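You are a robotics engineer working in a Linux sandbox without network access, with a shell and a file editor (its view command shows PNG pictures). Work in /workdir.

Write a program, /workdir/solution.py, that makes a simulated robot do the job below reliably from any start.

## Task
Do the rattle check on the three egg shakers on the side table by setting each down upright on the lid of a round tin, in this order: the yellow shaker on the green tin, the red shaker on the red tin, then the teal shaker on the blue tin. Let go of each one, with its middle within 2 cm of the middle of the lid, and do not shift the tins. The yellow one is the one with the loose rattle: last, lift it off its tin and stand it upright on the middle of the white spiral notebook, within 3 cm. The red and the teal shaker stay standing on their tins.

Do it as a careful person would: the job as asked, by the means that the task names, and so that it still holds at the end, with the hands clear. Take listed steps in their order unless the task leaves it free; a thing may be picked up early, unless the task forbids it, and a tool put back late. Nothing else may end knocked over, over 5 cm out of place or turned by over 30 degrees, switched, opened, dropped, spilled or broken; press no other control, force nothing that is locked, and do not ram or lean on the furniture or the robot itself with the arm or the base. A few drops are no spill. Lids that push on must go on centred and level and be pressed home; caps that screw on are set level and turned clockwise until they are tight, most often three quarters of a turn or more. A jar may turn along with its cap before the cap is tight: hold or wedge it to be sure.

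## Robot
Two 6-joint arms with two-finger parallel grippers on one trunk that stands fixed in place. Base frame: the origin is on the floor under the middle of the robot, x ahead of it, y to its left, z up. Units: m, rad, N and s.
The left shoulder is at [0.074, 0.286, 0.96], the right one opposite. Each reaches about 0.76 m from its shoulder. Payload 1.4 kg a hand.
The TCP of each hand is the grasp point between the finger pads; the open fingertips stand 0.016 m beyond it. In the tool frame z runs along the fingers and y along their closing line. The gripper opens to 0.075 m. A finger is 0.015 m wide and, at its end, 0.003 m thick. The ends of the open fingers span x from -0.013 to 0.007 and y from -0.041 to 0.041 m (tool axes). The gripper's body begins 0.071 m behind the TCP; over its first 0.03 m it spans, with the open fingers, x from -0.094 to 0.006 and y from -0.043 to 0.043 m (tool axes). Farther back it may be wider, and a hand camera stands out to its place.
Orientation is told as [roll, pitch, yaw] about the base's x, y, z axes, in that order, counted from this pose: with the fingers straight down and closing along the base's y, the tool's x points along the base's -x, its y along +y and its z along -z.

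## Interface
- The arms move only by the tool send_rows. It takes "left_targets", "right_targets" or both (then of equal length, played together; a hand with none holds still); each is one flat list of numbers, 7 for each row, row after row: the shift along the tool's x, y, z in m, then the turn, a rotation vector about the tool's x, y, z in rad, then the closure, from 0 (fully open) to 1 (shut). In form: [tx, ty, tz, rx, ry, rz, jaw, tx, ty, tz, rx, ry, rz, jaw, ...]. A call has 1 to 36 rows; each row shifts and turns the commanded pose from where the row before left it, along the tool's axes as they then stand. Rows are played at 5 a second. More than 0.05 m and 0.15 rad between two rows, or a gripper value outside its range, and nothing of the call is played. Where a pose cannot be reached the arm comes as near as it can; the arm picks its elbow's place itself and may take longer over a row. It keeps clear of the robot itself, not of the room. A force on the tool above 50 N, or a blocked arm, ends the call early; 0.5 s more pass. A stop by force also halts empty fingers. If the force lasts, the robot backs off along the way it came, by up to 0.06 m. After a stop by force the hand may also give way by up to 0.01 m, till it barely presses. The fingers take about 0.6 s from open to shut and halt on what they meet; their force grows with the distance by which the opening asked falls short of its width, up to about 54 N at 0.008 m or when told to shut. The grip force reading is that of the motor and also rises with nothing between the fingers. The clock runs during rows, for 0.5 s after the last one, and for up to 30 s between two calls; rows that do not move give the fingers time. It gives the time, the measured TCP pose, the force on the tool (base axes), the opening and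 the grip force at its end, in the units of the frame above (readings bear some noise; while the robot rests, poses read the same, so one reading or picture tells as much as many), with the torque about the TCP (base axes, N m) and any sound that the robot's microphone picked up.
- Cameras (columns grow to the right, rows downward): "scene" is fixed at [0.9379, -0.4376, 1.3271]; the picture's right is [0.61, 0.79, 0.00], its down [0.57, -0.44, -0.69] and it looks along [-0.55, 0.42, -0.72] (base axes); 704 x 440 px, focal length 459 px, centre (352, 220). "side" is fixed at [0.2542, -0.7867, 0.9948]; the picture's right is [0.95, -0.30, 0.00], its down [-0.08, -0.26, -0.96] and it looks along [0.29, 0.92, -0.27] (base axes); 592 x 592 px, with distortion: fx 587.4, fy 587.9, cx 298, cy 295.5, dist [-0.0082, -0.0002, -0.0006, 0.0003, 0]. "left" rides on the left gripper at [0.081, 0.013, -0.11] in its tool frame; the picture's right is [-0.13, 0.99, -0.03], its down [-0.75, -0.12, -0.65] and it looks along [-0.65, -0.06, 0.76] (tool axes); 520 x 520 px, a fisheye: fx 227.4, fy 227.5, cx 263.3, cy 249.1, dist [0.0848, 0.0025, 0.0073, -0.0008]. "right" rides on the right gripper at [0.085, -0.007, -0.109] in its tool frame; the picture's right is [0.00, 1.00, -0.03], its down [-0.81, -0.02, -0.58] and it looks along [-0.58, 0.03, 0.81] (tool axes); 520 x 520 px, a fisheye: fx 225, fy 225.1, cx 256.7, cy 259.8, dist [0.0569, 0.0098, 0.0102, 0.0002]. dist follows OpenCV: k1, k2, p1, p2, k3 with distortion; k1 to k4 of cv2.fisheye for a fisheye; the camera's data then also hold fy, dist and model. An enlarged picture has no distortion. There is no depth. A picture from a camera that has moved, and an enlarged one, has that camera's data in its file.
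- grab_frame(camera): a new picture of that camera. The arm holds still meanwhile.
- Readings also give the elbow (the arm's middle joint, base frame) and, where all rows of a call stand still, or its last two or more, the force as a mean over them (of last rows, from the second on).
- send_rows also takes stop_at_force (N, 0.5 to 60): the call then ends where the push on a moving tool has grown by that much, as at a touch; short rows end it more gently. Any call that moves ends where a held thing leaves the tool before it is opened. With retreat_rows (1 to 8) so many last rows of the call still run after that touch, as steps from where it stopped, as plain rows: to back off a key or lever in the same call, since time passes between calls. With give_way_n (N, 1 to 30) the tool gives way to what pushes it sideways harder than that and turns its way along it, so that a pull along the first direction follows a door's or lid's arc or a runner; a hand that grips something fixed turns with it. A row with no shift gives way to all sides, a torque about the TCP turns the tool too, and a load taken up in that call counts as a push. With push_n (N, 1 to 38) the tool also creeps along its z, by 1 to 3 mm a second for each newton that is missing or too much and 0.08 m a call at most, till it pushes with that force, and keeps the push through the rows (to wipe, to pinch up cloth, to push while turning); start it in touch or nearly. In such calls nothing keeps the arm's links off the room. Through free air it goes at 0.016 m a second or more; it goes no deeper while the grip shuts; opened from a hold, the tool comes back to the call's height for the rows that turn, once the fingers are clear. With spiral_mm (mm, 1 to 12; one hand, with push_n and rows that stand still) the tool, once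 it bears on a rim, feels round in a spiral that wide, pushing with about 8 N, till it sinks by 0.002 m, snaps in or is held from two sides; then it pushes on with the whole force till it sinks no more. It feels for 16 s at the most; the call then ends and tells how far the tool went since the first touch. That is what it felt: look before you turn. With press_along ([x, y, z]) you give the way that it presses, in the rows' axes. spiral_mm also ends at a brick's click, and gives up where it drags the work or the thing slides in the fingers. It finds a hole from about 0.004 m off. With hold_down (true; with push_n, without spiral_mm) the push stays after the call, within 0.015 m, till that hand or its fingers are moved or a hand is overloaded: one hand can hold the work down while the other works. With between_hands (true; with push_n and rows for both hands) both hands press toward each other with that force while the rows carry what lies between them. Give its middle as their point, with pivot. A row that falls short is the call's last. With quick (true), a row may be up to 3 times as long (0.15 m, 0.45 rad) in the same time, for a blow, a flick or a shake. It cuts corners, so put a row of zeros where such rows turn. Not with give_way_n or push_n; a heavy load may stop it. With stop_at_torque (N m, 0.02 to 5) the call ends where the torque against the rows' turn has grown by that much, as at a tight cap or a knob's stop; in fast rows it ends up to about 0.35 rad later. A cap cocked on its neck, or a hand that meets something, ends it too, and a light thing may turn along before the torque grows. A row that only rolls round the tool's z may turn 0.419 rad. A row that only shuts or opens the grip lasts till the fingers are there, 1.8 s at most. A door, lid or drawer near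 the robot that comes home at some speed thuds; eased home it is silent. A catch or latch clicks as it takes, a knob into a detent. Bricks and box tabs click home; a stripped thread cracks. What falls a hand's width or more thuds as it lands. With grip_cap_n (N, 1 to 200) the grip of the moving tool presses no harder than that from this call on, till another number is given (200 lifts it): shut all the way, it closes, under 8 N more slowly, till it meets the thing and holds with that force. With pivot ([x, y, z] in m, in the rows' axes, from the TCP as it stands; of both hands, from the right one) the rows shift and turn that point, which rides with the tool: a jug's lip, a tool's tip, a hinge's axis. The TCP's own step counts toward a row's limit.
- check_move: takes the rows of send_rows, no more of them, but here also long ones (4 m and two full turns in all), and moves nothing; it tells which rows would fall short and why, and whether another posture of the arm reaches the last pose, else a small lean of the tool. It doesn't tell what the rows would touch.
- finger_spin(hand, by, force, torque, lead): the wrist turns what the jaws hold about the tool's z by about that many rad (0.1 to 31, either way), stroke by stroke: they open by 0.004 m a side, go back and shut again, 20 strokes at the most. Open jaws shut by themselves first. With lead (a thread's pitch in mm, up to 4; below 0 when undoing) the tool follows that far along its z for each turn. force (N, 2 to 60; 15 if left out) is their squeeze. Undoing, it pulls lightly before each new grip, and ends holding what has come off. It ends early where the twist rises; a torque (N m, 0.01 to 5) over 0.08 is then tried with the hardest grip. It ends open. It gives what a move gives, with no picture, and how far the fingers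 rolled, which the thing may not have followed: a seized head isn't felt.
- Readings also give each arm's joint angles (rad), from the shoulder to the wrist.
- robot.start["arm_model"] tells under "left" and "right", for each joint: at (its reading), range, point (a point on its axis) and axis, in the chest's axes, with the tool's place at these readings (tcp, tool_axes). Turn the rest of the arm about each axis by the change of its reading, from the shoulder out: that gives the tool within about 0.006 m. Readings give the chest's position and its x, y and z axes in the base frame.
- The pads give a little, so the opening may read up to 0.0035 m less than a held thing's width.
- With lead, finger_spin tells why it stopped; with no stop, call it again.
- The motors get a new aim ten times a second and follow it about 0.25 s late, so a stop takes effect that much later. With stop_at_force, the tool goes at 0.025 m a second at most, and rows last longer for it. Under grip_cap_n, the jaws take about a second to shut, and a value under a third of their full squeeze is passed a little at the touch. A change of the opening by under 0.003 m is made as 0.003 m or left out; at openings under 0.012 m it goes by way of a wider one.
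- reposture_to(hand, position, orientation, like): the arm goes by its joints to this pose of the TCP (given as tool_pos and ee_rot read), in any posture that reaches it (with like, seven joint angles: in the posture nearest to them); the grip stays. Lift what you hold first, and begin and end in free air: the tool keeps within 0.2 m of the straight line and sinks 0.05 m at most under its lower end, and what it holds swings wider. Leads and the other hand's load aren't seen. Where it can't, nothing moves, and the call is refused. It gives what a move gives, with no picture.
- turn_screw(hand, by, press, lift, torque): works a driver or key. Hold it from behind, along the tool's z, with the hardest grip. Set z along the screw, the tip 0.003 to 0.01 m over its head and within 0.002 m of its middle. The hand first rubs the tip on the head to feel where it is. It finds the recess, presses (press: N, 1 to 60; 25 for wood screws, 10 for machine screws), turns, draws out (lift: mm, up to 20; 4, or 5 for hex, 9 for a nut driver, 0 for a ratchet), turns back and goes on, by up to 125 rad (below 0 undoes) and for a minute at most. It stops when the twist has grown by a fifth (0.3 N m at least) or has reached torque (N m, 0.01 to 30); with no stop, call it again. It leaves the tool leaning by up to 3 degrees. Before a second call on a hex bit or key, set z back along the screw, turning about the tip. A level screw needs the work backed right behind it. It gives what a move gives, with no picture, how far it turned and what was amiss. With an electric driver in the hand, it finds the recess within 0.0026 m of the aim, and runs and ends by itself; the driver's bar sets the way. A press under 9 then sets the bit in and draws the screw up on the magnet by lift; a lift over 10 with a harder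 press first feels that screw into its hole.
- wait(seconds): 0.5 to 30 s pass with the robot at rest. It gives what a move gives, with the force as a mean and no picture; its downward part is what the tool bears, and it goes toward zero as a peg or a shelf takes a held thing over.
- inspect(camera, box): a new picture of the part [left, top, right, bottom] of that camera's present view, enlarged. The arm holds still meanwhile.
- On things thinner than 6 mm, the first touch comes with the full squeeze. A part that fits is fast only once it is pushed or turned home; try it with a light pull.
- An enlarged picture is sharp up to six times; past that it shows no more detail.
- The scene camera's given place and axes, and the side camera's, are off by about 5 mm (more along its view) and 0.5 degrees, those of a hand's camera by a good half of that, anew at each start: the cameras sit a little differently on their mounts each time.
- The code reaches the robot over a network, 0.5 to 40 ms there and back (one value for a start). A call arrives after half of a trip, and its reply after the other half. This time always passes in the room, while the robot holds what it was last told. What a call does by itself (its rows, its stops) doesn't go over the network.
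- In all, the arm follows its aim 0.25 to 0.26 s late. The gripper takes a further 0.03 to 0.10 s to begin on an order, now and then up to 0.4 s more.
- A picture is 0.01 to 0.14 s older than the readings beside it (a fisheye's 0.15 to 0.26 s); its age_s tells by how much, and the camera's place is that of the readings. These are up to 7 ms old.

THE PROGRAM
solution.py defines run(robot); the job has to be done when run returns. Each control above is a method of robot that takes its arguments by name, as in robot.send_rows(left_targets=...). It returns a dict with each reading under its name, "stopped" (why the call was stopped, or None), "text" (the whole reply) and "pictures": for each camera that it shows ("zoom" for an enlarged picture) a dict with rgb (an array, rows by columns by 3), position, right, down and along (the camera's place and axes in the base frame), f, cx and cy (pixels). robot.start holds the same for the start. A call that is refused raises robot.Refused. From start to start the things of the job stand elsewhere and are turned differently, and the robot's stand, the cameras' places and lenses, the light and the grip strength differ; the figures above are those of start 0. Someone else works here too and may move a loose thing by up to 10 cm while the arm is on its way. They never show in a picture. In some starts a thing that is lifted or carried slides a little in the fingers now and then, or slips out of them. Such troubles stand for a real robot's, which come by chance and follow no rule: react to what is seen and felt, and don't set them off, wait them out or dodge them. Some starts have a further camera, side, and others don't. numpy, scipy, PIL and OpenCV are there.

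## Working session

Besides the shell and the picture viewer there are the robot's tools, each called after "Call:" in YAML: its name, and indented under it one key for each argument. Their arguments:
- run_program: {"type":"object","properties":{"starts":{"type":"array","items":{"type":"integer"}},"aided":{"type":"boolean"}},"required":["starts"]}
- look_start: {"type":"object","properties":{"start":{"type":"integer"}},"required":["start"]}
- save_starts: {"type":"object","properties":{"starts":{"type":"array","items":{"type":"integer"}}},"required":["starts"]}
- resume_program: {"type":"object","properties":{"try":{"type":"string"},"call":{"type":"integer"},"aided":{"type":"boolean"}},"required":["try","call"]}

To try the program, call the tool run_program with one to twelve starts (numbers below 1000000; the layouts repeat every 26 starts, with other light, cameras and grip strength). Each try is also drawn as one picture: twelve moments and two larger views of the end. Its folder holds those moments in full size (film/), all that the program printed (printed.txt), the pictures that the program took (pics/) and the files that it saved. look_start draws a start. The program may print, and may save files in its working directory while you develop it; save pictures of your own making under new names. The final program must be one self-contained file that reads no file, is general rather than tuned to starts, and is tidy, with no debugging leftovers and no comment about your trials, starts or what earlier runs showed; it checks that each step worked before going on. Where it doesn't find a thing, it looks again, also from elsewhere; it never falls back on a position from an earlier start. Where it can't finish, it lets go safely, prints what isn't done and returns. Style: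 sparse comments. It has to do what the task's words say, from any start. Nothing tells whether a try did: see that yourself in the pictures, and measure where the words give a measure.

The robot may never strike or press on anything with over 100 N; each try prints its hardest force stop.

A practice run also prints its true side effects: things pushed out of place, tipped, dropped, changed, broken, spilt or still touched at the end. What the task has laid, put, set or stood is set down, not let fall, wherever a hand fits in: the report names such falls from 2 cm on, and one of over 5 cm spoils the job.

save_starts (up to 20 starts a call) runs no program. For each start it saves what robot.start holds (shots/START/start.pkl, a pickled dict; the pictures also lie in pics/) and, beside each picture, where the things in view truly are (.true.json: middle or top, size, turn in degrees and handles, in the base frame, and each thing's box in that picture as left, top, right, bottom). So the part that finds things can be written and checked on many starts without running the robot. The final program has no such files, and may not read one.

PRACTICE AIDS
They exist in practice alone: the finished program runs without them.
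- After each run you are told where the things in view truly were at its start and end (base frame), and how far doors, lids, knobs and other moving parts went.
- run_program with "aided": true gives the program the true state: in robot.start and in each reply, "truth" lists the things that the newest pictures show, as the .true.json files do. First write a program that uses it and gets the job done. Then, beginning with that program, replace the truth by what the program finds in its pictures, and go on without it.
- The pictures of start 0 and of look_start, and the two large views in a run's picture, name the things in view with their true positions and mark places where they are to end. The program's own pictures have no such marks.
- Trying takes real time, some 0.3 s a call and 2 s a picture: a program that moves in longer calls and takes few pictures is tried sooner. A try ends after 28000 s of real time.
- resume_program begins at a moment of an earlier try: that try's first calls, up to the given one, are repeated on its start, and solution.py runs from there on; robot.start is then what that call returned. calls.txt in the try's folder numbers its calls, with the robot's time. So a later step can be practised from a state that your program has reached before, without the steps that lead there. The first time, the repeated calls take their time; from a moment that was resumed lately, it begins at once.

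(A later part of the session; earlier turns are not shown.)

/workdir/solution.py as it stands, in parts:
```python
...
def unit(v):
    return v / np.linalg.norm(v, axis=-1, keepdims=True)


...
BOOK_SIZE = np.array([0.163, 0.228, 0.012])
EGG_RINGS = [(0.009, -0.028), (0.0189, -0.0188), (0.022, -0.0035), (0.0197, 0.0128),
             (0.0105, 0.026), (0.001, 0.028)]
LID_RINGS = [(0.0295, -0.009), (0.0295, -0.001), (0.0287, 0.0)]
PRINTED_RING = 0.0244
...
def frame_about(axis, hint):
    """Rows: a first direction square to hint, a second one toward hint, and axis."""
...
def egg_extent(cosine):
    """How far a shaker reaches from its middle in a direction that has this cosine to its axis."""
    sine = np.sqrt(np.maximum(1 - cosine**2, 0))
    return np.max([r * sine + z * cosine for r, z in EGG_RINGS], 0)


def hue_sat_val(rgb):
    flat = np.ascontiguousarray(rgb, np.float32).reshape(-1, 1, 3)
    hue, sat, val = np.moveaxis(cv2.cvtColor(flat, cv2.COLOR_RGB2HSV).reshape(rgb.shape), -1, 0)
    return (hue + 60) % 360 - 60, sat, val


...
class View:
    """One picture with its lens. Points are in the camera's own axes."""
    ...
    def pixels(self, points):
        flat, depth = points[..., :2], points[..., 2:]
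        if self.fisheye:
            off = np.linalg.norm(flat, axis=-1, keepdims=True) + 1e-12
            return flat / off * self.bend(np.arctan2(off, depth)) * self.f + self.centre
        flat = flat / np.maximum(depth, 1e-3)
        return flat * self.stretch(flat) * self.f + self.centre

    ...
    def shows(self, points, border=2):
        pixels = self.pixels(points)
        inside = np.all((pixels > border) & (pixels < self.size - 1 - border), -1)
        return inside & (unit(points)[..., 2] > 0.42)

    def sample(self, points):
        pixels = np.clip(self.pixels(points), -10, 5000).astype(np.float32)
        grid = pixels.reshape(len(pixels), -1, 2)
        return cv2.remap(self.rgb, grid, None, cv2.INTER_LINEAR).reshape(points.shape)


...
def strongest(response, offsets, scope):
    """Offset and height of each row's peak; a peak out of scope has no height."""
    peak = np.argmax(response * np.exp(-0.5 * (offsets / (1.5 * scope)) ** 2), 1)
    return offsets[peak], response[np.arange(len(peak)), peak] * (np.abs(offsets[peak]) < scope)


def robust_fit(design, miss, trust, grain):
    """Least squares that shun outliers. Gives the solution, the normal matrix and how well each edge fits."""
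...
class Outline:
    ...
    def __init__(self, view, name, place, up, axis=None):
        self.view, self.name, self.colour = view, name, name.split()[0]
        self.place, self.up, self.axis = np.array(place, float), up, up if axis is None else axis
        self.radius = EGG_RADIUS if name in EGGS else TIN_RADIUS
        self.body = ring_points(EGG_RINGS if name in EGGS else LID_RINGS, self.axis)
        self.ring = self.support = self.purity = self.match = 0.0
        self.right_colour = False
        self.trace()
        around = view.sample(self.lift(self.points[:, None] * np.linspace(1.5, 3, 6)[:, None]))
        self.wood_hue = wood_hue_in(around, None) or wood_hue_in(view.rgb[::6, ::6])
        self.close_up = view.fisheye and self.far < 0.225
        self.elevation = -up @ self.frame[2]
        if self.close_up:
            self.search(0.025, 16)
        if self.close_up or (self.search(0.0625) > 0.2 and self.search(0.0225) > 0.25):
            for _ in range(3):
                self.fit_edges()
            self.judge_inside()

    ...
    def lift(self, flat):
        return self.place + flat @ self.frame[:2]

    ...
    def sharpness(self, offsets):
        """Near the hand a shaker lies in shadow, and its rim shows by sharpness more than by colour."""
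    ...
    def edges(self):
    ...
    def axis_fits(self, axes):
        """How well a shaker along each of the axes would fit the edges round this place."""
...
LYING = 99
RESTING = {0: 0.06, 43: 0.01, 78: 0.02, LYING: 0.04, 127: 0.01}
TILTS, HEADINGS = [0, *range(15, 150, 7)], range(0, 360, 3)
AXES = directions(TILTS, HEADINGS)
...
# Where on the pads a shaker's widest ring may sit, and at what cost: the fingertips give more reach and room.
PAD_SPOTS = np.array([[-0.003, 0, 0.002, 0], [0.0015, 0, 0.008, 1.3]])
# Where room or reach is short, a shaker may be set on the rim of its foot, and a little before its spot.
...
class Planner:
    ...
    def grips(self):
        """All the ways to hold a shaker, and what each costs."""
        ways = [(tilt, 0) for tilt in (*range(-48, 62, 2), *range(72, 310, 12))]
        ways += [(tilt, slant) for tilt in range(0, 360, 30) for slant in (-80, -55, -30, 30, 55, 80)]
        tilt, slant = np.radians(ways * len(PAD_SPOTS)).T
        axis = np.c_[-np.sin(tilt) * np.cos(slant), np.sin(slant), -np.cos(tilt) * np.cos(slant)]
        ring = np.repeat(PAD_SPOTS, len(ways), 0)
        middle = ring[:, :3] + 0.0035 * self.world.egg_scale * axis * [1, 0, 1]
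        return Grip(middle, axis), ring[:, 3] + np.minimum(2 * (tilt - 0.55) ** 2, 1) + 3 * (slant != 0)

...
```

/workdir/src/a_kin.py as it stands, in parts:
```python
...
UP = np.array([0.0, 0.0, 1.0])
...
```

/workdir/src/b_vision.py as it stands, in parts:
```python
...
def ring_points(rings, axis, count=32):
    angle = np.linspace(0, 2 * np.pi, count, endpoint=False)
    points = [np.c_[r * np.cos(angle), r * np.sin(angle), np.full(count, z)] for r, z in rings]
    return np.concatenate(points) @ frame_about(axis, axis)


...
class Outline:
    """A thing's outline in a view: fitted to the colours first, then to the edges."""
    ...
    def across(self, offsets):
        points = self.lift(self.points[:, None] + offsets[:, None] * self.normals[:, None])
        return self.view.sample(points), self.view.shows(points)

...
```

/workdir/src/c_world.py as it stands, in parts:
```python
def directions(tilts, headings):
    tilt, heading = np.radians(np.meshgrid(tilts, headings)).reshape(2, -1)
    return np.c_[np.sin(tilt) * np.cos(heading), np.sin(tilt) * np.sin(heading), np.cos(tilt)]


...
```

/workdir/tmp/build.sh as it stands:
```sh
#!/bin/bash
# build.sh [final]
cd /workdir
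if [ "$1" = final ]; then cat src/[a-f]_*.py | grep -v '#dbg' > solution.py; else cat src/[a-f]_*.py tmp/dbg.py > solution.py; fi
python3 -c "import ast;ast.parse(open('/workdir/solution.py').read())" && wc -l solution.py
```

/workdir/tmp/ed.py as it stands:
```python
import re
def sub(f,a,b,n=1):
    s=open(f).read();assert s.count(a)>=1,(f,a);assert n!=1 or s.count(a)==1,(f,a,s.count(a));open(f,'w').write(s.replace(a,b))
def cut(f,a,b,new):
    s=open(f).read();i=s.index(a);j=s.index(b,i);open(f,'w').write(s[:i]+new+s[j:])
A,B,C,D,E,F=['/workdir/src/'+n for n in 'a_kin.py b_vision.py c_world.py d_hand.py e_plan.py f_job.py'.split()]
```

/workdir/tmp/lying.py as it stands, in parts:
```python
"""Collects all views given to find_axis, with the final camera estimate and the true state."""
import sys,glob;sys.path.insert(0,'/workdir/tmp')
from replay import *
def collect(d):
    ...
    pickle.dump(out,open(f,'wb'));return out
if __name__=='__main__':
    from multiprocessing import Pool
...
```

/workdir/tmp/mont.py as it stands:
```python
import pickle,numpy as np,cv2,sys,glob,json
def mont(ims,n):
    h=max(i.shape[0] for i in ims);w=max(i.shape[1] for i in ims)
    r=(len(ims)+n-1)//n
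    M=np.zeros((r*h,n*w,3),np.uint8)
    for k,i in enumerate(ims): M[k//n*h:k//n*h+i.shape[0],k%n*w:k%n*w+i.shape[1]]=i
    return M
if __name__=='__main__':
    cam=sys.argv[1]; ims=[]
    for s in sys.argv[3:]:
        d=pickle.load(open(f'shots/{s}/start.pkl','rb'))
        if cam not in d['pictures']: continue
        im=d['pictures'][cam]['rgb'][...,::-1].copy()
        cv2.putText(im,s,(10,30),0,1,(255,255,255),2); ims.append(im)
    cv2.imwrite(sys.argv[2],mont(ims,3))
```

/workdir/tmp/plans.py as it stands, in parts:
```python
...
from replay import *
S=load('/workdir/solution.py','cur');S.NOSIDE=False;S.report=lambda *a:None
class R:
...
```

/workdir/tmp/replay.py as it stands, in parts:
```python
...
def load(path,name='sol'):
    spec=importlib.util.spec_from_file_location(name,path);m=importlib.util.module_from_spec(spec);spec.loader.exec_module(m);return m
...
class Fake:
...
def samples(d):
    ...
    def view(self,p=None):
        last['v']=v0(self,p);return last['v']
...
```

```bash
cd /workdir && cat > tmp/ly2.py <<'E'
import sys,glob,cv2;sys.path.insert(0,'/workdir/tmp')
from lying import *
from mont import mont
S=load('/workdir/solution.py','cur')
def crop(s,size=220,o=None,text=''):
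    v=S.View(s['pic'],s['source']);eye,ax=s['cam']
    p=s['place'] if s['seen'] or not s['truth'] else np.array(s['truth']['centre'])
    seed=(p-eye)@ax/s['scale'];c=v.pixels(seed)
    r=np.linalg.norm(v.pixels(seed+0.04*S.frame_about(S.unit(seed),S.UP)[0])-c)
    k=size/2/r;M=np.array([[k,0,size/2-k*c[0]],[0,k,size/2-k*c[1]]])
    im=cv2.warpAffine(np.ascontiguousarray(s['pic']['rgb'][...,::-1]),M,(size,size),flags=cv2.INTER_CUBIC)
    im=np.clip(255*(im/255)**0.75,0,255).astype(np.uint8)
    if o is not None:
        for q in v.pixels(o.lift(o.points)): cv2.circle(im,tuple(np.rint(M@np.r_[q,1]).astype(int).tolist()),1,(255,255,255),-1)
    cv2.putText(im,f"{s['run'][9:]}:{s['call']} {s['source']} {s['truth'] and s['truth']['tilt']}",(2,12),0,0.42,(0,255,255),1);cv2.putText(im,text,(2,size-6),0,0.42,(0,255,255),1)
    return im
if __name__=='__main__':
    R=sum([collect('/workdir/runs/014_start%d'%n) for n in (1,2,7)],[])
    R=[s for s in R if s['truth'] and s['truth']['tilt']>10]
    cv2.imwrite('tmp/v.png',mont([crop(s) for s in R[::2][:48]],8))
E
python3 tmp/ly2.py; python3 - <<'E'
import pickle,glob
for d in sorted(glob.glob('/workdir/runs/00[89]*'))[:22]:
    s,c=pickle.load(open(d+'/rec.pkl','rb'))
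    print([t['size'][1:] for t in s['truth'] if t['name']=='egg shaker'][:2],end=' ')
E
```

```text
[[0.043, 0.055], [0.043, 0.055]] [[0.045, 0.058], [0.045, 0.058]] [[0.047, 0.06], [0.047, 0.06]] [[0.046, 0.059], [0.046, 0.059]] [[0.042, 0.054], [0.042, 0.054]] [[0.046, 0.058], [0.046, 0.058]] [[0.045, 0.058], [0.045, 0.058]] [[0.042, 0.053], [0.042, 0.053]] [[0.045, 0.057], [0.045, 0.057]] [[0.046, 0.059], [0.046, 0.059]] [[0.047, 0.06], [0.047, 0.06]] [[0.047, 0.06], [0.047, 0.06]] [[0.043, 0.055], [0.043, 0.055]] [[0.047, 0.06], [0.047, 0.06]] [[0.041, 0.052], [0.041, 0.052]] [[0.042, 0.054], [0.042, 0.054]] [[0.041, 0.052], [0.041, 0.052]] [[0.046, 0.058], [0.046, 0.058]] [[0.042, 0.053], [0.042, 0.053]] [[0.042, 0.053], [0.042, 0.053]] 
```

View /workdir/tmp/v.png

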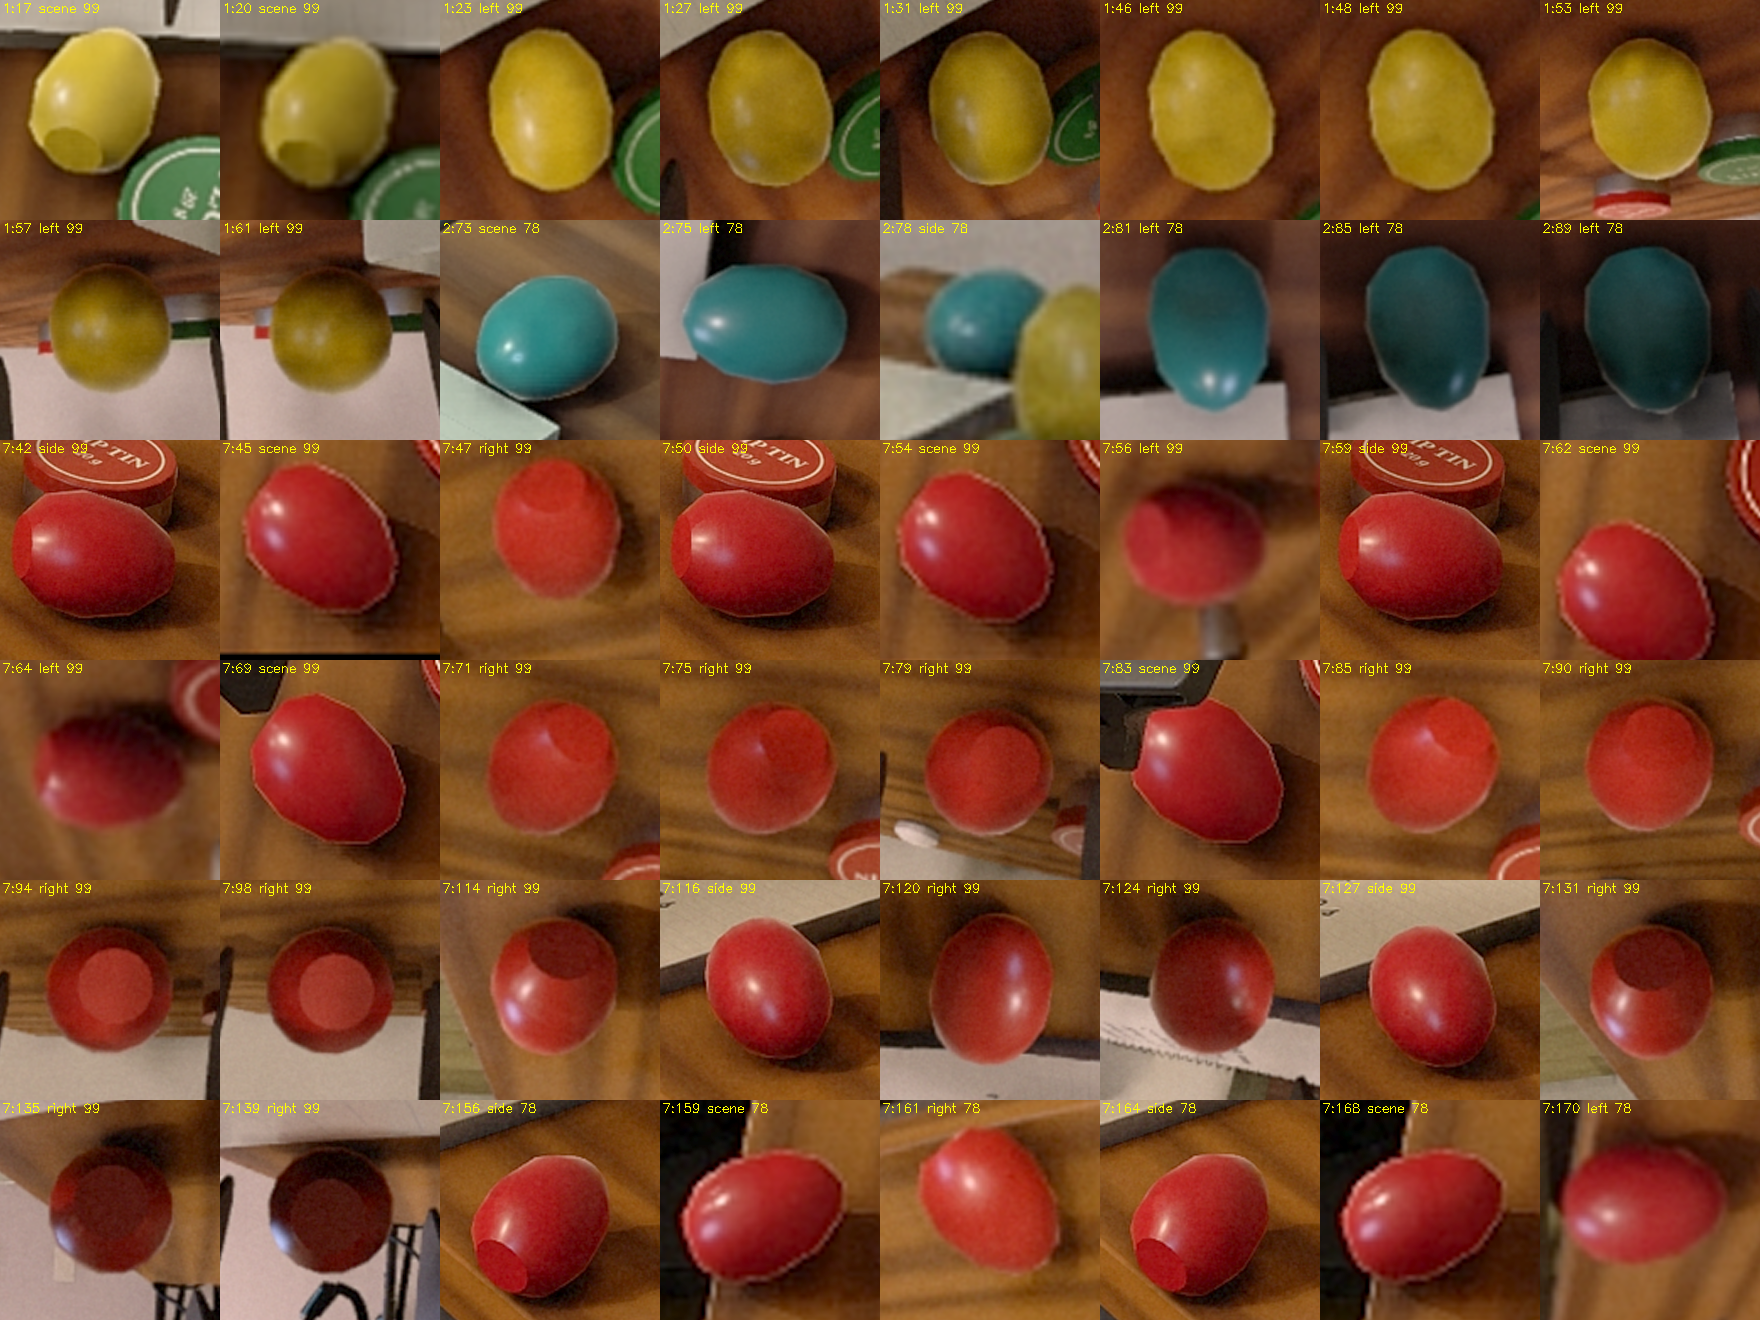

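```bash
cd /workdir && cat > tmp/ly3.py <<'E'
from ly2 import *
from scipy.optimize import least_squares
R=sum([collect('/workdir/runs/014_start%d'%n) for n in (1,2,7,5)],[])
def get(n,c): return [s for s in R if s['run'].endswith('t%d'%n) and s['call']==c][0]
use=[(7,42,99,21),(7,69,99,21),(7,156,78,None),(7,116,99,300),(2,75,78,225),(2,85,78,225),(1,23,99,120),(1,46,99,183),(1,17,99,120),(2,73,78,225),(1,27,99,120),(7,120,99,300)]
ims=[]
for n,c,t,h in use:
    s=get(n,c);v=S.View(s['pic'],s['source']);eye,ax=s['cam']
    p=s['place'] if s['seen'] else np.array(s['truth']['centre'])
    os_=[S.Outline(v,s['egg'],(p-eye)@ax/s['scale'],S.UP@ax,a@ax) for a in S.directions(t,h if h else range(0,360,10))]
    o=max(os_,key=lambda o:o.merit);print(os_.index(o))
    ims.append(crop(s,460,o,'%.2f %.2f'%(o.support,o.match)))
cv2.imwrite('/workdir/tmp/v.png',mont(ims,4))
E
python3 tmp/ly3.py
```

```text
0
0
7
0
0
0
0
0
0
0
0
0
```

View /workdir/tmp/v.png

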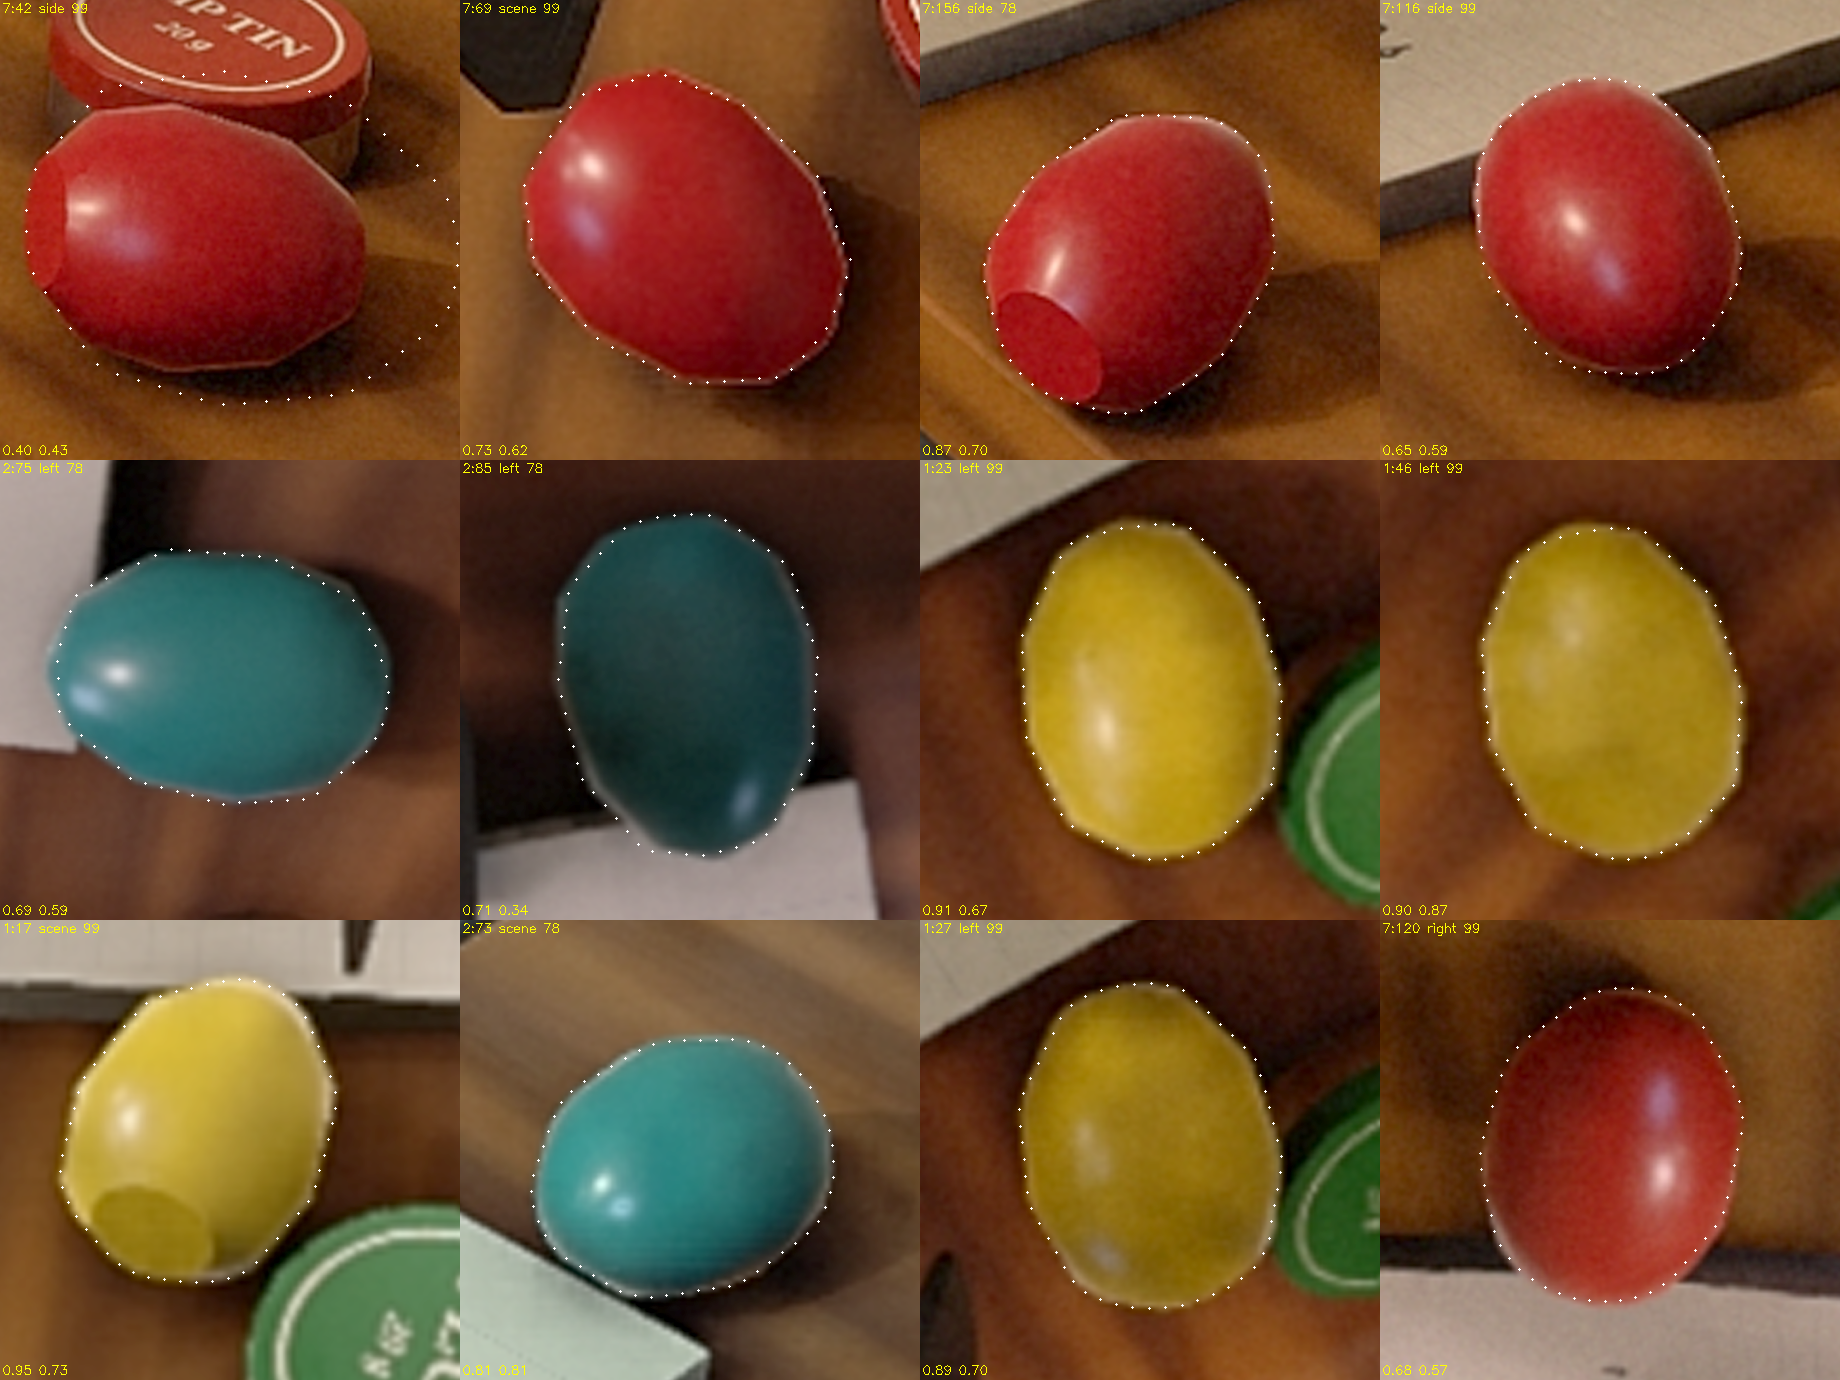

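```bash
cd /workdir && cat > tmp/ly4.py <<'E'
from ly2 import *
from scipy.optimize import least_squares
R=sum([collect('/workdir/runs/014_start%d'%n) for n in (1,2,7,5)],[])
def get(n,c): return [s for s in R if s['run'].endswith('t%d'%n) and s['call']==c][0]
use=[(7,42,99,21),(7,69,99,21),(7,156,78,70),(7,116,99,300),(2,75,78,225),(2,81,78,225),(1,23,99,120),(1,46,99,183),(1,17,99,120),(2,73,78,225),(1,27,99,120),(7,159,78,70)]
cm=S.colour_match;S.colour_match=lambda rgb,c,w:cm(rgb,c,min(w,19) if c=='red' else w)
S.Outline.COUNT=160
rings=np.array([(0.0115,-0.028),(0.019,-0.0205),(0.022,-0.0065),(0.0193,0.0115),(0.011,0.024),(0.001,0.028)])
heads=[u[3] for u in use]
for it in range(4):
    S.EGG_RINGS=[tuple(r) for r in rings];D=[];ims=[]
    for (n,c,t,_),h in zip(use,heads):
        s=get(n,c);v=S.View(s['pic'],s['source']);eye,ax=s['cam'];fish=v.fisheye
        p=s['place'] if s['seen'] else np.array(s['truth']['centre'])
        o=S.Outline(v,s['egg'],(p-eye)@ax/s['scale'],S.UP@ax,S.directions(t,h)[0]@ax)
        offs=np.arange(-0.002,0.002,0.0001);rgb,_=o.across(offs);rgb=np.sqrt(rgb+5)
        k=max(1,int(o.pixel/0.0001*0.7))
        g=np.linalg.norm(rgb[:,2*k:]-rgb[:,:-2*k],axis=2);miss=offs[k:-k][g.argmax(1)]
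        rim=o.lift(o.points+miss[:,None]*o.normals)
        D.append((o,S.unit(rim),ax,t));ims.append(crop(s,460,o,'%.2f %.2f'%(o.support,o.match)))
    def unpack(x):
        r=np.array([(x[0],-28),(x[1],x[2]),(22,x[3]),(x[4],x[5]),(x[6],x[7]),(x[8],28)])/1000;return r,x[9:].reshape(-1,4)
    ang=np.linspace(0,2*np.pi,360,endpoint=False);N=np.c_[np.cos(ang),np.sin(ang)]
    def res(x):
        r,P=unpack(x);out=[]
        for (o,rays,ax,t),p in zip(D,P):
            body=o.place+p[:3]/1000@o.frame+S.ring_points(r,S.directions(t,p[3])[0]@ax,48);b=body@o.frame.T;b=b[:,:2]/b[:,2:]
            q=rays@o.frame.T;q=q[:,:2]/q[:,2:]
            out.append((q@N.T-(b@N.T).max(0)).max(1)*o.far*1000)
        return np.concatenate(out)
    r=rings*1000;x0=np.r_[r[0,0],r[1],r[2,1],r[3],r[4],r[5,0],np.c_[np.zeros((len(D),3)),heads].ravel()]
    f=least_squares(res,x0,loss='cauchy',f_scale=0.25,max_nfev=25,x_scale='jac');rings,P=unpack(f.x);heads=P[:,3]
    d=np.diff(rings,axis=0)
    print((rings*1000).round(2).tolist(),np.degrees(np.arctan2(d[:,1],d[:,0])).round(1),heads.round(),np.median(abs(f.fun)))
cv2.imwrite('/workdir/tmp/v.png',mont(ims,4))
E
python3 tmp/ly4.py
```

```text
[[11.05, -28.0], [19.15, -19.88], [22.0, -6.03], [19.36, 11.4], [11.05, 23.89], [0.99, 28.0]] [ 45.1  78.4  98.6 123.6 157.8] [ 15.  22.  70. 303. 232. 229. 122. 185. 122. 230. 122.  67.] 0.18490041498636883
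[[11.02, -28.0], [19.1, -19.91], [22.0, -5.93], [19.17, 11.63], [11.07, 23.79], [0.79, 28.0]] [ 45.   78.3  99.1 123.7 157.7] [ 16.  21.  70. 303. 232. 229. 122. 185. 121. 231. 122.  66.] 0.19130500425464464
[[11.06, -28.0], [19.09, -19.99], [22.0, -6.08], [19.19, 11.48], [11.11, 23.73], [0.82, 28.0]] [ 44.9  78.2  99.1 123.4 157.5] [ 16.  21.  70. 304. 232. 229. 122. 186. 121. 231. 123.  65.] 0.18989109636234053
[[11.1, -28.0], [19.02, -20.05], [22.0, -6.19], [19.25, 11.32], [11.13, 23.68], [0.45, 28.0]] [ 45.1  77.9  98.9 123.3 158. ] [ 16.  21.  70. 305. 232. 229. 122. 185. 121. 231. 122.  65.] 0.18701981652518046
```

```bash
cd /workdir && cp -r src tmp/src_v4 && cp solution.py tmp/old.py && python3 - <<'E'
import sys;sys.path.insert(0,'tmp')
from ed import *
cut(B,"EGG_RINGS = [","LID_RINGS","EGG_RINGS = [(0.0111, -0.028), (0.019, -0.02), (0.022, -0.0061), (0.0192, 0.0114), (0.0111, 0.0237), (0.0005, 0.028)]\n")
sub(B,"""        self.close_up = view.fisheye""","""        if self.colour == "red":  # its shadow is reddish too
            own_hue = np.median(hue_sat_val(view.sample(self.lift(0.4 * self.points)))[0])
            self.wood_hue = np.clip(own_hue + 17, self.wood_hue - 8, self.wood_hue)
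        self.close_up = view.fisheye""")
sub(C,"RESTING = {0: 0.06, 43: 0.01, 78: 0.02, LYING: 0.04, 127: 0.01}","RESTING = {0: 0.06, 78: 0.03, LYING: 0.04}")
sub(E,"[[-0.003, 0, 0.002, 0], [0.0015, 0, 0.008, 1.3]]","[[-0.002, 0, 0.004, 0], [0.0025, 0, 0.0095, 1.3]]")
sub(E,"ring[:, :3] + 0.0035 * self.world.egg_scale","ring[:, :3] - max(EGG_RINGS)[1] * self.world.egg_scale")
E
tmp/build.sh
cat > tmp/ev10.py <<'E'
"""Outline quality on recorded hand pictures and start pictures, for given builds."""
import sys,glob,numpy as np,os
sys.path.insert(0,'/workdir/tmp')
from replay import *
from multiprocessing import Pool
M=[load(p,'m%d'%i) for i,p in enumerate(sys.argv[1:])];M[0].cv2.setNumThreads(1)
def one(d):
    out=[]
    for s in samples(d)[::2]:
        v=M[0].View(s['pic'],s['side'])
        for n,(seed,axis) in s['things'].items():
            if not v.shows(seed,25) or np.linalg.norm(seed)<0.06: continue
            row=[]
            for S in M:
                o=S.Outline(v,n,seed,s['up'],axis);row.append([o.support,o.match,o.likely,o.clear,o.far/np.linalg.norm(seed)])
            out.append((n,np.linalg.norm(seed)<0.225,row))
    return out
with Pool(2) as p: X=sum(p.map(one,[os.path.dirname(f) for f in glob.glob('/workdir/runs/*/samples.pkl')]),[])
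np.set_printoptions(precision=3)
for n in M[0].EGGS+['red tin']:
    for c in (0,1):
        A=np.array([r for a,b,r in X if a==n and b==c],float);k=A[:,:,2].min(1)>0
        print(n,c,len(A),*[f'| {A[:,i,:4].mean(0)} far {np.median(A[k,i,4]):.3f}' for i in range(len(M))])
E
OMP_NUM_THREADS=1 python3 tmp/ev10.py tmp/old.py solution.py
```

```text
1586 solution.py
yellow shaker 0 136 | [0.734 0.559 0.838 0.485] far 0.990 | [0.772 0.579 0.904 0.566] far 0.981
yellow shaker 1 423 | [0.74  0.639 0.979 0.726] far 0.998 | [0.799 0.649 0.979 0.759] far 0.989
red shaker 0 357 | [0.55  0.441 0.588 0.272] far 1.007 | [0.566 0.468 0.627 0.347] far 1.000
red shaker 1 215 | [0.686 0.584 0.972 0.633] far 1.004 | [0.737 0.609 0.972 0.67 ] far 0.996
teal shaker 0 249 | [0.713 0.641 0.811 0.699] far 1.009 | [0.734 0.665 0.815 0.739] far 1.002
teal shaker 1 169 | [0.709 0.469 0.964 0.26 ] far 1.000 | [0.755 0.48  0.964 0.343] far 0.990
red tin 0 457 | [0.506 0.407 0.267 0.267] far 1.000 | [0.507 0.415 0.271 0.267] far 1.001
red tin 1 134 | [0.587 0.481 0.881 0.239] far 1.000 | [0.587 0.519 0.881 0.388] far 1.000
```

```bash
cd /workdir && sed 's/own_hue + 17, self.wood_hue - 8/own_hue + 14, self.wood_hue - 12/' solution.py > tmp/s1.py && sed 's/own_hue + 17, self.wood_hue - 8/own_hue + 20, self.wood_hue - 8/' solution.py > tmp/s2.py && OMP_NUM_THREADS=1 python3 tmp/ev10.py tmp/s1.py solution.py tmp/s2.py | grep red
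cat > tmp/ly5.py <<'E'
from ly2 import *
S=load(sys.argv[1],'x')
R=sum([collect('/workdir/runs/014_start%d'%n) for n in (1,2,7,5)],[])
def true(s):
    n=int(s['run'][9:]);c=s['call']
    return {1:(99,122 if c<40 else 185),2:(78,231),5:(99,329),7:(99,19) if c<105 else (99,303) if c<150 else (78,68)}[n]
A=[]
for s in R:
    if not s['truth'] or s['truth']['tilt']<10: continue
    v=S.View(s['pic'],s['source']);eye,ax=s['cam'];a=S.directions(*true(s))[0]
    p=s['place'] if s['seen'] else np.array(s['truth']['centre'])
    o=S.Outline(v,s['egg'],(p-eye)@ax/s['scale'],S.UP@ax,a@ax)
    if not o.likely: print(f"{s['run'][9:]}:{s['call']}{s['source'][:2]} --{o.support:.2f},{o.match:.2f}",end=' | ');continue
    f=o.axis_fits(S.AXES@ax);rest=S.AXIS_FAVOUR>0
    t=f[S.AXES@a>0.997].max();fl=f[(S.AXES@a<-0.8)&rest].max();A.append((t,fl,f[0],o.clear))
    print(f"{s['run'][9:]}:{s['call']}{s['source'][:2]}{'*' if o.clear else ''} {t:.2f} {t-fl:+.2f}",end=' | ')
A=np.array(A);print('\n',A.mean(0),(A[:,0]>A[:,1]).mean(),len(A))
E
python3 tmp/ly5.py tmp/old.py | tail -1; python3 tmp/ly5.py solution.py
```

```text
red shaker 0 357 | [0.565 0.463 0.616 0.345] far 1.002 | [0.566 0.468 0.627 0.347] far 1.000 | [0.563 0.462 0.627 0.333] far 1.000
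red shaker 1 215 | [0.738 0.575 0.972 0.591] far 0.996 | [0.737 0.609 0.972 0.67 ] far 0.996 | [0.736 0.599 0.972 0.637] far 0.996
red tin 0 457 | [0.488 0.403 0.26  0.234] far 1.001 | [0.507 0.415 0.271 0.267] far 1.001 | [0.51  0.412 0.269 0.271] far 1.001
red tin 1 134 | [0.587 0.483 0.881 0.299] far 1.000 | [0.587 0.519 0.881 0.388] far 1.000 | [0.587 0.516 0.881 0.366] far 1.000
 [0.65   0.636  0.3901 0.8774] 0.5419354838709678 155
1:17sc* 0.84 +0.20 | 1:18le 0.60 +0.03 | 1:20sc* 0.86 +0.18 | 1:21le* 0.71 +0.15 | 1:23le* 0.84 +0.28 | 1:25le* 0.73 +0.24 | 1:27le* 0.66 +0.11 | 1:29le* 0.67 +0.17 | 1:31le* 0.65 +0.21 | 1:44le* 0.64 +0.15 | 1:46le* 0.68 +0.12 | 1:47sc* 0.91 +0.33 | 1:48le* 0.72 +0.14 | 1:51le* 0.82 +0.29 | 1:53le* 0.71 +0.15 | 1:55le* 0.76 +0.08 | 1:57le 0.71 +0.01 | 1:59le* 0.67 -0.05 | 1:61le 0.68 -0.13 | 1:63le* 0.71 -0.06 | 2:73sc* 0.47 -0.12 | 2:74si 0.45 -0.11 | 2:75le* 0.68 +0.10 | 2:77sc* 0.79 +0.03 | 2:78si* 0.61 -0.04 | 2:79le* 0.64 -0.03 | 2:81le 0.72 +0.19 | 2:83le 0.55 +0.03 | 2:85le 0.73 +0.17 | 2:87le 0.69 +0.11 | 2:89le 0.69 +0.17 | 7:41sc* 0.71 +0.19 | 7:42si* 0.45 -0.13 | 7:43ri* 0.35 -0.20 | 7:45sc* 0.80 +0.24 | 7:46si 0.55 -0.07 | 7:47ri* 0.51 -0.06 | 7:49sc* 0.75 +0.22 | 7:50si* 0.72 +0.13 | 7:51ri* 0.56 +0.01 | 7:54sc* 0.82 +0.24 | 7:55si* 0.56 +0.01 | 7:56le* 0.73 -0.03 | 7:58sc* 0.75 +0.22 | 7:59si* 0.72 +0.17 | 7:60le* 0.71 +0.04 | 7:62sc --0.55,0.27 | 7:63si 0.57 -0.04 | 7:64le* 0.57 -0.09 | 7:67ri* 0.45 -0.05 | 7:69sc* 0.74 +0.22 | 7:70si* 0.72 +0.13 | 7:71ri* 0.42 -0.14 | 7:73ri* 0.46 -0.05 | 7:75ri* 0.48 -0.10 | 7:77ri* 0.72 +0.09 | 7:79ri* 0.68 -0.02 | 7:81ri* 0.84 -0.01 | 7:83sc* 0.58 +0.04 | 7:84si* 0.71 +0.18 | 7:85ri* 0.43 -0.11 | 7:88ri* 0.63 +0.07 | 7:90ri* 0.70 +0.06 | 7:92ri* 0.87 +0.03 | 7:94ri* 0.86 +0.02 | 7:96ri*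 0.88 -0.00 | 7:98ri* 0.83 -0.06 | 7:112ri* 0.78 -0.01 | 7:114ri* 0.48 -0.09 | 7:115sc* 0.79 +0.25 | 7:116si* 0.70 +0.08 | 7:117ri* 0.46 -0.12 | 7:120ri* 0.58 +0.00 | 7:122ri* 0.51 -0.14 | 7:124ri* 0.69 -0.03 | 7:126sc --0.54,0.50 | 7:127si* 0.58 -0.01 | 7:128ri* 0.67 +0.18 | 7:131ri 0.55 -0.05 | 7:133ri 0.46 -0.14 | 7:135ri* 0.85 -0.02 | 7:137ri* 0.81 +0.04 | 7:139ri* 0.84 +0.10 | 7:155sc --0.00,0.19 | 7:156si* 0.57 +0.03 | 7:157ri* 0.77 +0.20 | 7:159sc* 0.85 +0.13 | 7:160si* 0.58 -0.06 | 7:161ri* 0.72 +0.17 | 7:163sc* 0.82 +0.26 | 7:164si* 0.57 +0.03 | 7:165ri* 0.65 -0.02 | 7:168sc* 0.88 +0.15 | 7:169si* 0.59 -0.05 | 7:170le* 0.70 +0.10 | 7:172sc* 0.83 +0.31 | 7:173si* 0.69 +0.08 | 7:174le* 0.67 -0.04 | 7:176sc* 0.86 +0.14 | 7:177si* 0.61 +0.00 | 7:178le* 0.63 -0.02 | 7:181sc* 0.82 +0.28 | 7:182si* 0.63 +0.05 | 7:183ri* 0.83 +0.16 | 5:77sc* 0.85 +0.29 | 5:78si* 0.65 +0.10 | 5:79le* 0.66 +0.04 | 5:82le* 0.51 -0.15 | 5:84le* 0.53 -0.06 | 5:86le* 0.56 -0.03 | 5:88le* 0.54 -0.06 | 5:90sc* 0.81 +0.21 | 5:91si* 0.69 +0.10 | 5:92le* 0.63 -0.18 | 5:94le* 0.74 +0.03 | 5:97sc* 0.66 +0.08 | 5:98si* 0.65 +0.04 | 5:99le* 0.63 -0.08 | 5:101le* 0.62 -0.09 | 5:104sc --0.65,0.66 | 5:105si* 0.65 +0.08 | 5:106le* 0.62 -0.03 | 5:108le* 0.52 -0.06 | 5:110le* 0.51 -0.07 | 5:112le 0.55 -0.06 | 5:114le 0.55 -0.08 | 5:116le 0.50 -0.13 | 5:118sc* 0.84 +0.29 | 5:119si* 0.60 +0.03 | 5:120le 0.54 -0.15 | 5:123sc* 0.83 +0.24 | 5:124si* 0.69 +0.11 | 5:125le* 0.79 +0.17 | 5:127sc* 0.82 +0.24 | 5:128si* 0.63 +0.09 | 5:129le* 0.61 -0.08 | 5:131le* 0.60 -0.07 | 5:134sc* 0.73 +0.14 | 5:135si* 0.64 +0.06 | 5:136le* 0.58 -0.03 | 5:138le* 0.54 -0.07 | 5:140le* 0.54 -0.11 | 5:143sc* 0.70 +0.13 | 5:144si* 0.66 +0.08 | 5:145le* 0.52 -0.10 | 5:147le* 0.57 -0.01 | 5:149le* 0.57 +0.00 | 5:152sc* 0.70 +0.10 | 5:153si*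 0.62 +0.05 | 5:154le* 0.54 -0.05 | 5:156le* 0.52 -0.07 | 5:158le* 0.47 -0.14 | 5:161sc* 0.70 +0.12 | 5:162si* 0.63 +0.07 | 5:163le* 0.45 -0.17 | 5:165le* 0.52 -0.10 | 5:167le* 0.46 -0.22 | 5:170sc* 0.81 +0.20 | 5:171si* 0.64 +0.06 | 5:172le* 0.60 -0.13 | 5:174le* 0.57 -0.02 | 5:176le* 0.64 +0.00 | 5:179sc* 0.78 +0.13 | 5:180si* 0.65 +0.09 | 5:181le* 0.51 -0.10 | 5:183le* 0.52 -0.10 | 5:185le* 0.54 -0.08 | 
 [0.6561 0.6151 0.3648 0.8957] 0.5766871165644172 163
```

```bash
cd /workdir && cat > tmp/ly6.py <<'E'
from ly2 import *
from multiprocessing import Pool
cv2.setNumThreads(1)
S=load('/workdir/solution.py','x');unit=S.unit
R=sum([collect('/workdir/runs/014_start%d'%n) for n in (1,2,7,5)],[])
R=[s for i,s in enumerate(R) if s['truth'] and s['truth']['tilt']>10 and (s['run'][-1] in '12' or i%2)]
def true(s):
    n=int(s['run'][9:]);c=s['call']
    return {1:(99,122 if c<40 else 185),2:(78,231),5:(99,329),7:(99,19) if c<105 else (99,303) if c<150 else (78,68)}[n]
def fits(self,axes,mode,tol):
    out=[]
    for o in self.rough:
        design,miss,trust,grain=o.edges()
        offs=np.arange(-0.0025,0.00251,0.0001)
        if mode=='sharp': miss,st=S.strongest(o.sharpness(offs),offs,0.0024);trust=np.clip(st/0.16-0.6,0,1)
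        if mode in('grad','log'):
            f=np.sqrt if mode=='grad' else lambda x:4*np.log(x+10)
            g=np.linalg.norm(f(o.across(offs+0.7*o.pixel)[0]+5)-f(o.across(offs-0.7*o.pixel)[0]+5),axis=2)
            miss,st=S.strongest(g,offs,0.0024);trust=np.clip(st/0.16-0.6,0,1)
        rim = o.lift(o.points + miss[:, None] * o.normals)
        outward = o.normals @ o.frame[:2]
        outward = unit(outward - np.outer(np.sum(outward * rim, 1) / o.far, o.frame[2]))
        miss = -outward @ o.place - S.egg_extent(axes @ outward.T)
        out.append(S.robust_fit(design, miss, trust, tol*max(0.7 * grain, 0.0006))[2].mean(1))
    return np.max(out,0)
MODES=[(m,t) for m in('old','sharp','grad','log') for t in (1,0.6)]
def one(s):
    v=S.View(s['pic'],s['source']);eye,ax=s['cam'];a=S.directions(*true(s))[0]
    p=s['place'] if s['seen'] else np.array(s['truth']['centre'])
    o=S.Outline(v,s['egg'],(p-eye)@ax/s['scale'],S.UP@ax,a@ax)
    if not o.likely: return None
    o.rough=[S.Outline(v,o.name,o.place,o.up,r) for r in [o.frame[2], *unit(S.ring_points([(1, -0.4)], o.frame[2], 12))]]
    out=[]
    for m in MODES:
        f=fits(o,S.AXES@ax,*m);rest=S.AXIS_FAVOUR>0
        t=f[(S.AXES@a>0.997)&rest].max();fl=f[(S.AXES@a<-0.8)&rest].max();out.append((t,t-fl,t>fl))
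    return v.fisheye,abs(a@ax@o.frame[2]),out,crop(s,300,o,' '.join('%.2f'%x[1] for x in out[::2]))
with Pool(2) as p: X=[x for x in p.map(one,R) if x]
np.set_printoptions(precision=2)
for i,m in enumerate(MODES): print(m,*[np.mean([x[2][i] for x in X if x[0]==f and (x[1]<0.7)==c],0) for f in (0,1) for c in (1,0)])
cv2.imwrite('/workdir/tmp/v.png',mont([x[3] for x in sorted(X,key=lambda x:x[2][4][1])[:18]],6))
E
OMP_NUM_THREADS=1 python3 tmp/ly6.py
```

```text
('old', 1) [0.73 0.14 0.97] [ 0.6  -0.03  0.33] [0.63 0.03 0.51] [ 0.66 -0.03  0.3 ]
('old', 0.6) [0.6  0.14 0.93] [ 0.46 -0.04  0.33] [0.49 0.02 0.54] [ 0.51 -0.04  0.3 ]
('sharp', 1) [0.72 0.12 0.97] [ 0.57 -0.07  0.17] [0.64 0.02 0.54] [ 0.65 -0.03  0.35]
('sharp', 0.6) [0.58 0.11 0.86] [ 0.41 -0.11  0.  ] [0.5  0.02 0.51] [ 0.5  -0.04  0.4 ]
('grad', 1) [0.72 0.1  0.93] [ 0.6  -0.06  0.17] [0.66 0.03 0.59] [ 0.67 -0.01  0.4 ]
('grad', 0.6) [0.57 0.1  0.9 ] [ 0.45 -0.06  0.33] [0.51 0.03 0.61] [ 0.52 -0.02  0.35]
('log', 1) [0.7  0.09 0.93] [ 0.58 -0.06  0.17] [0.65 0.   0.51] [ 0.66 -0.01  0.4 ]
('log', 0.6) [0.56 0.09 0.86] [ 0.42 -0.1   0.  ] [0.5  0.02 0.59] [ 0.51 -0.01  0.4 ]
```

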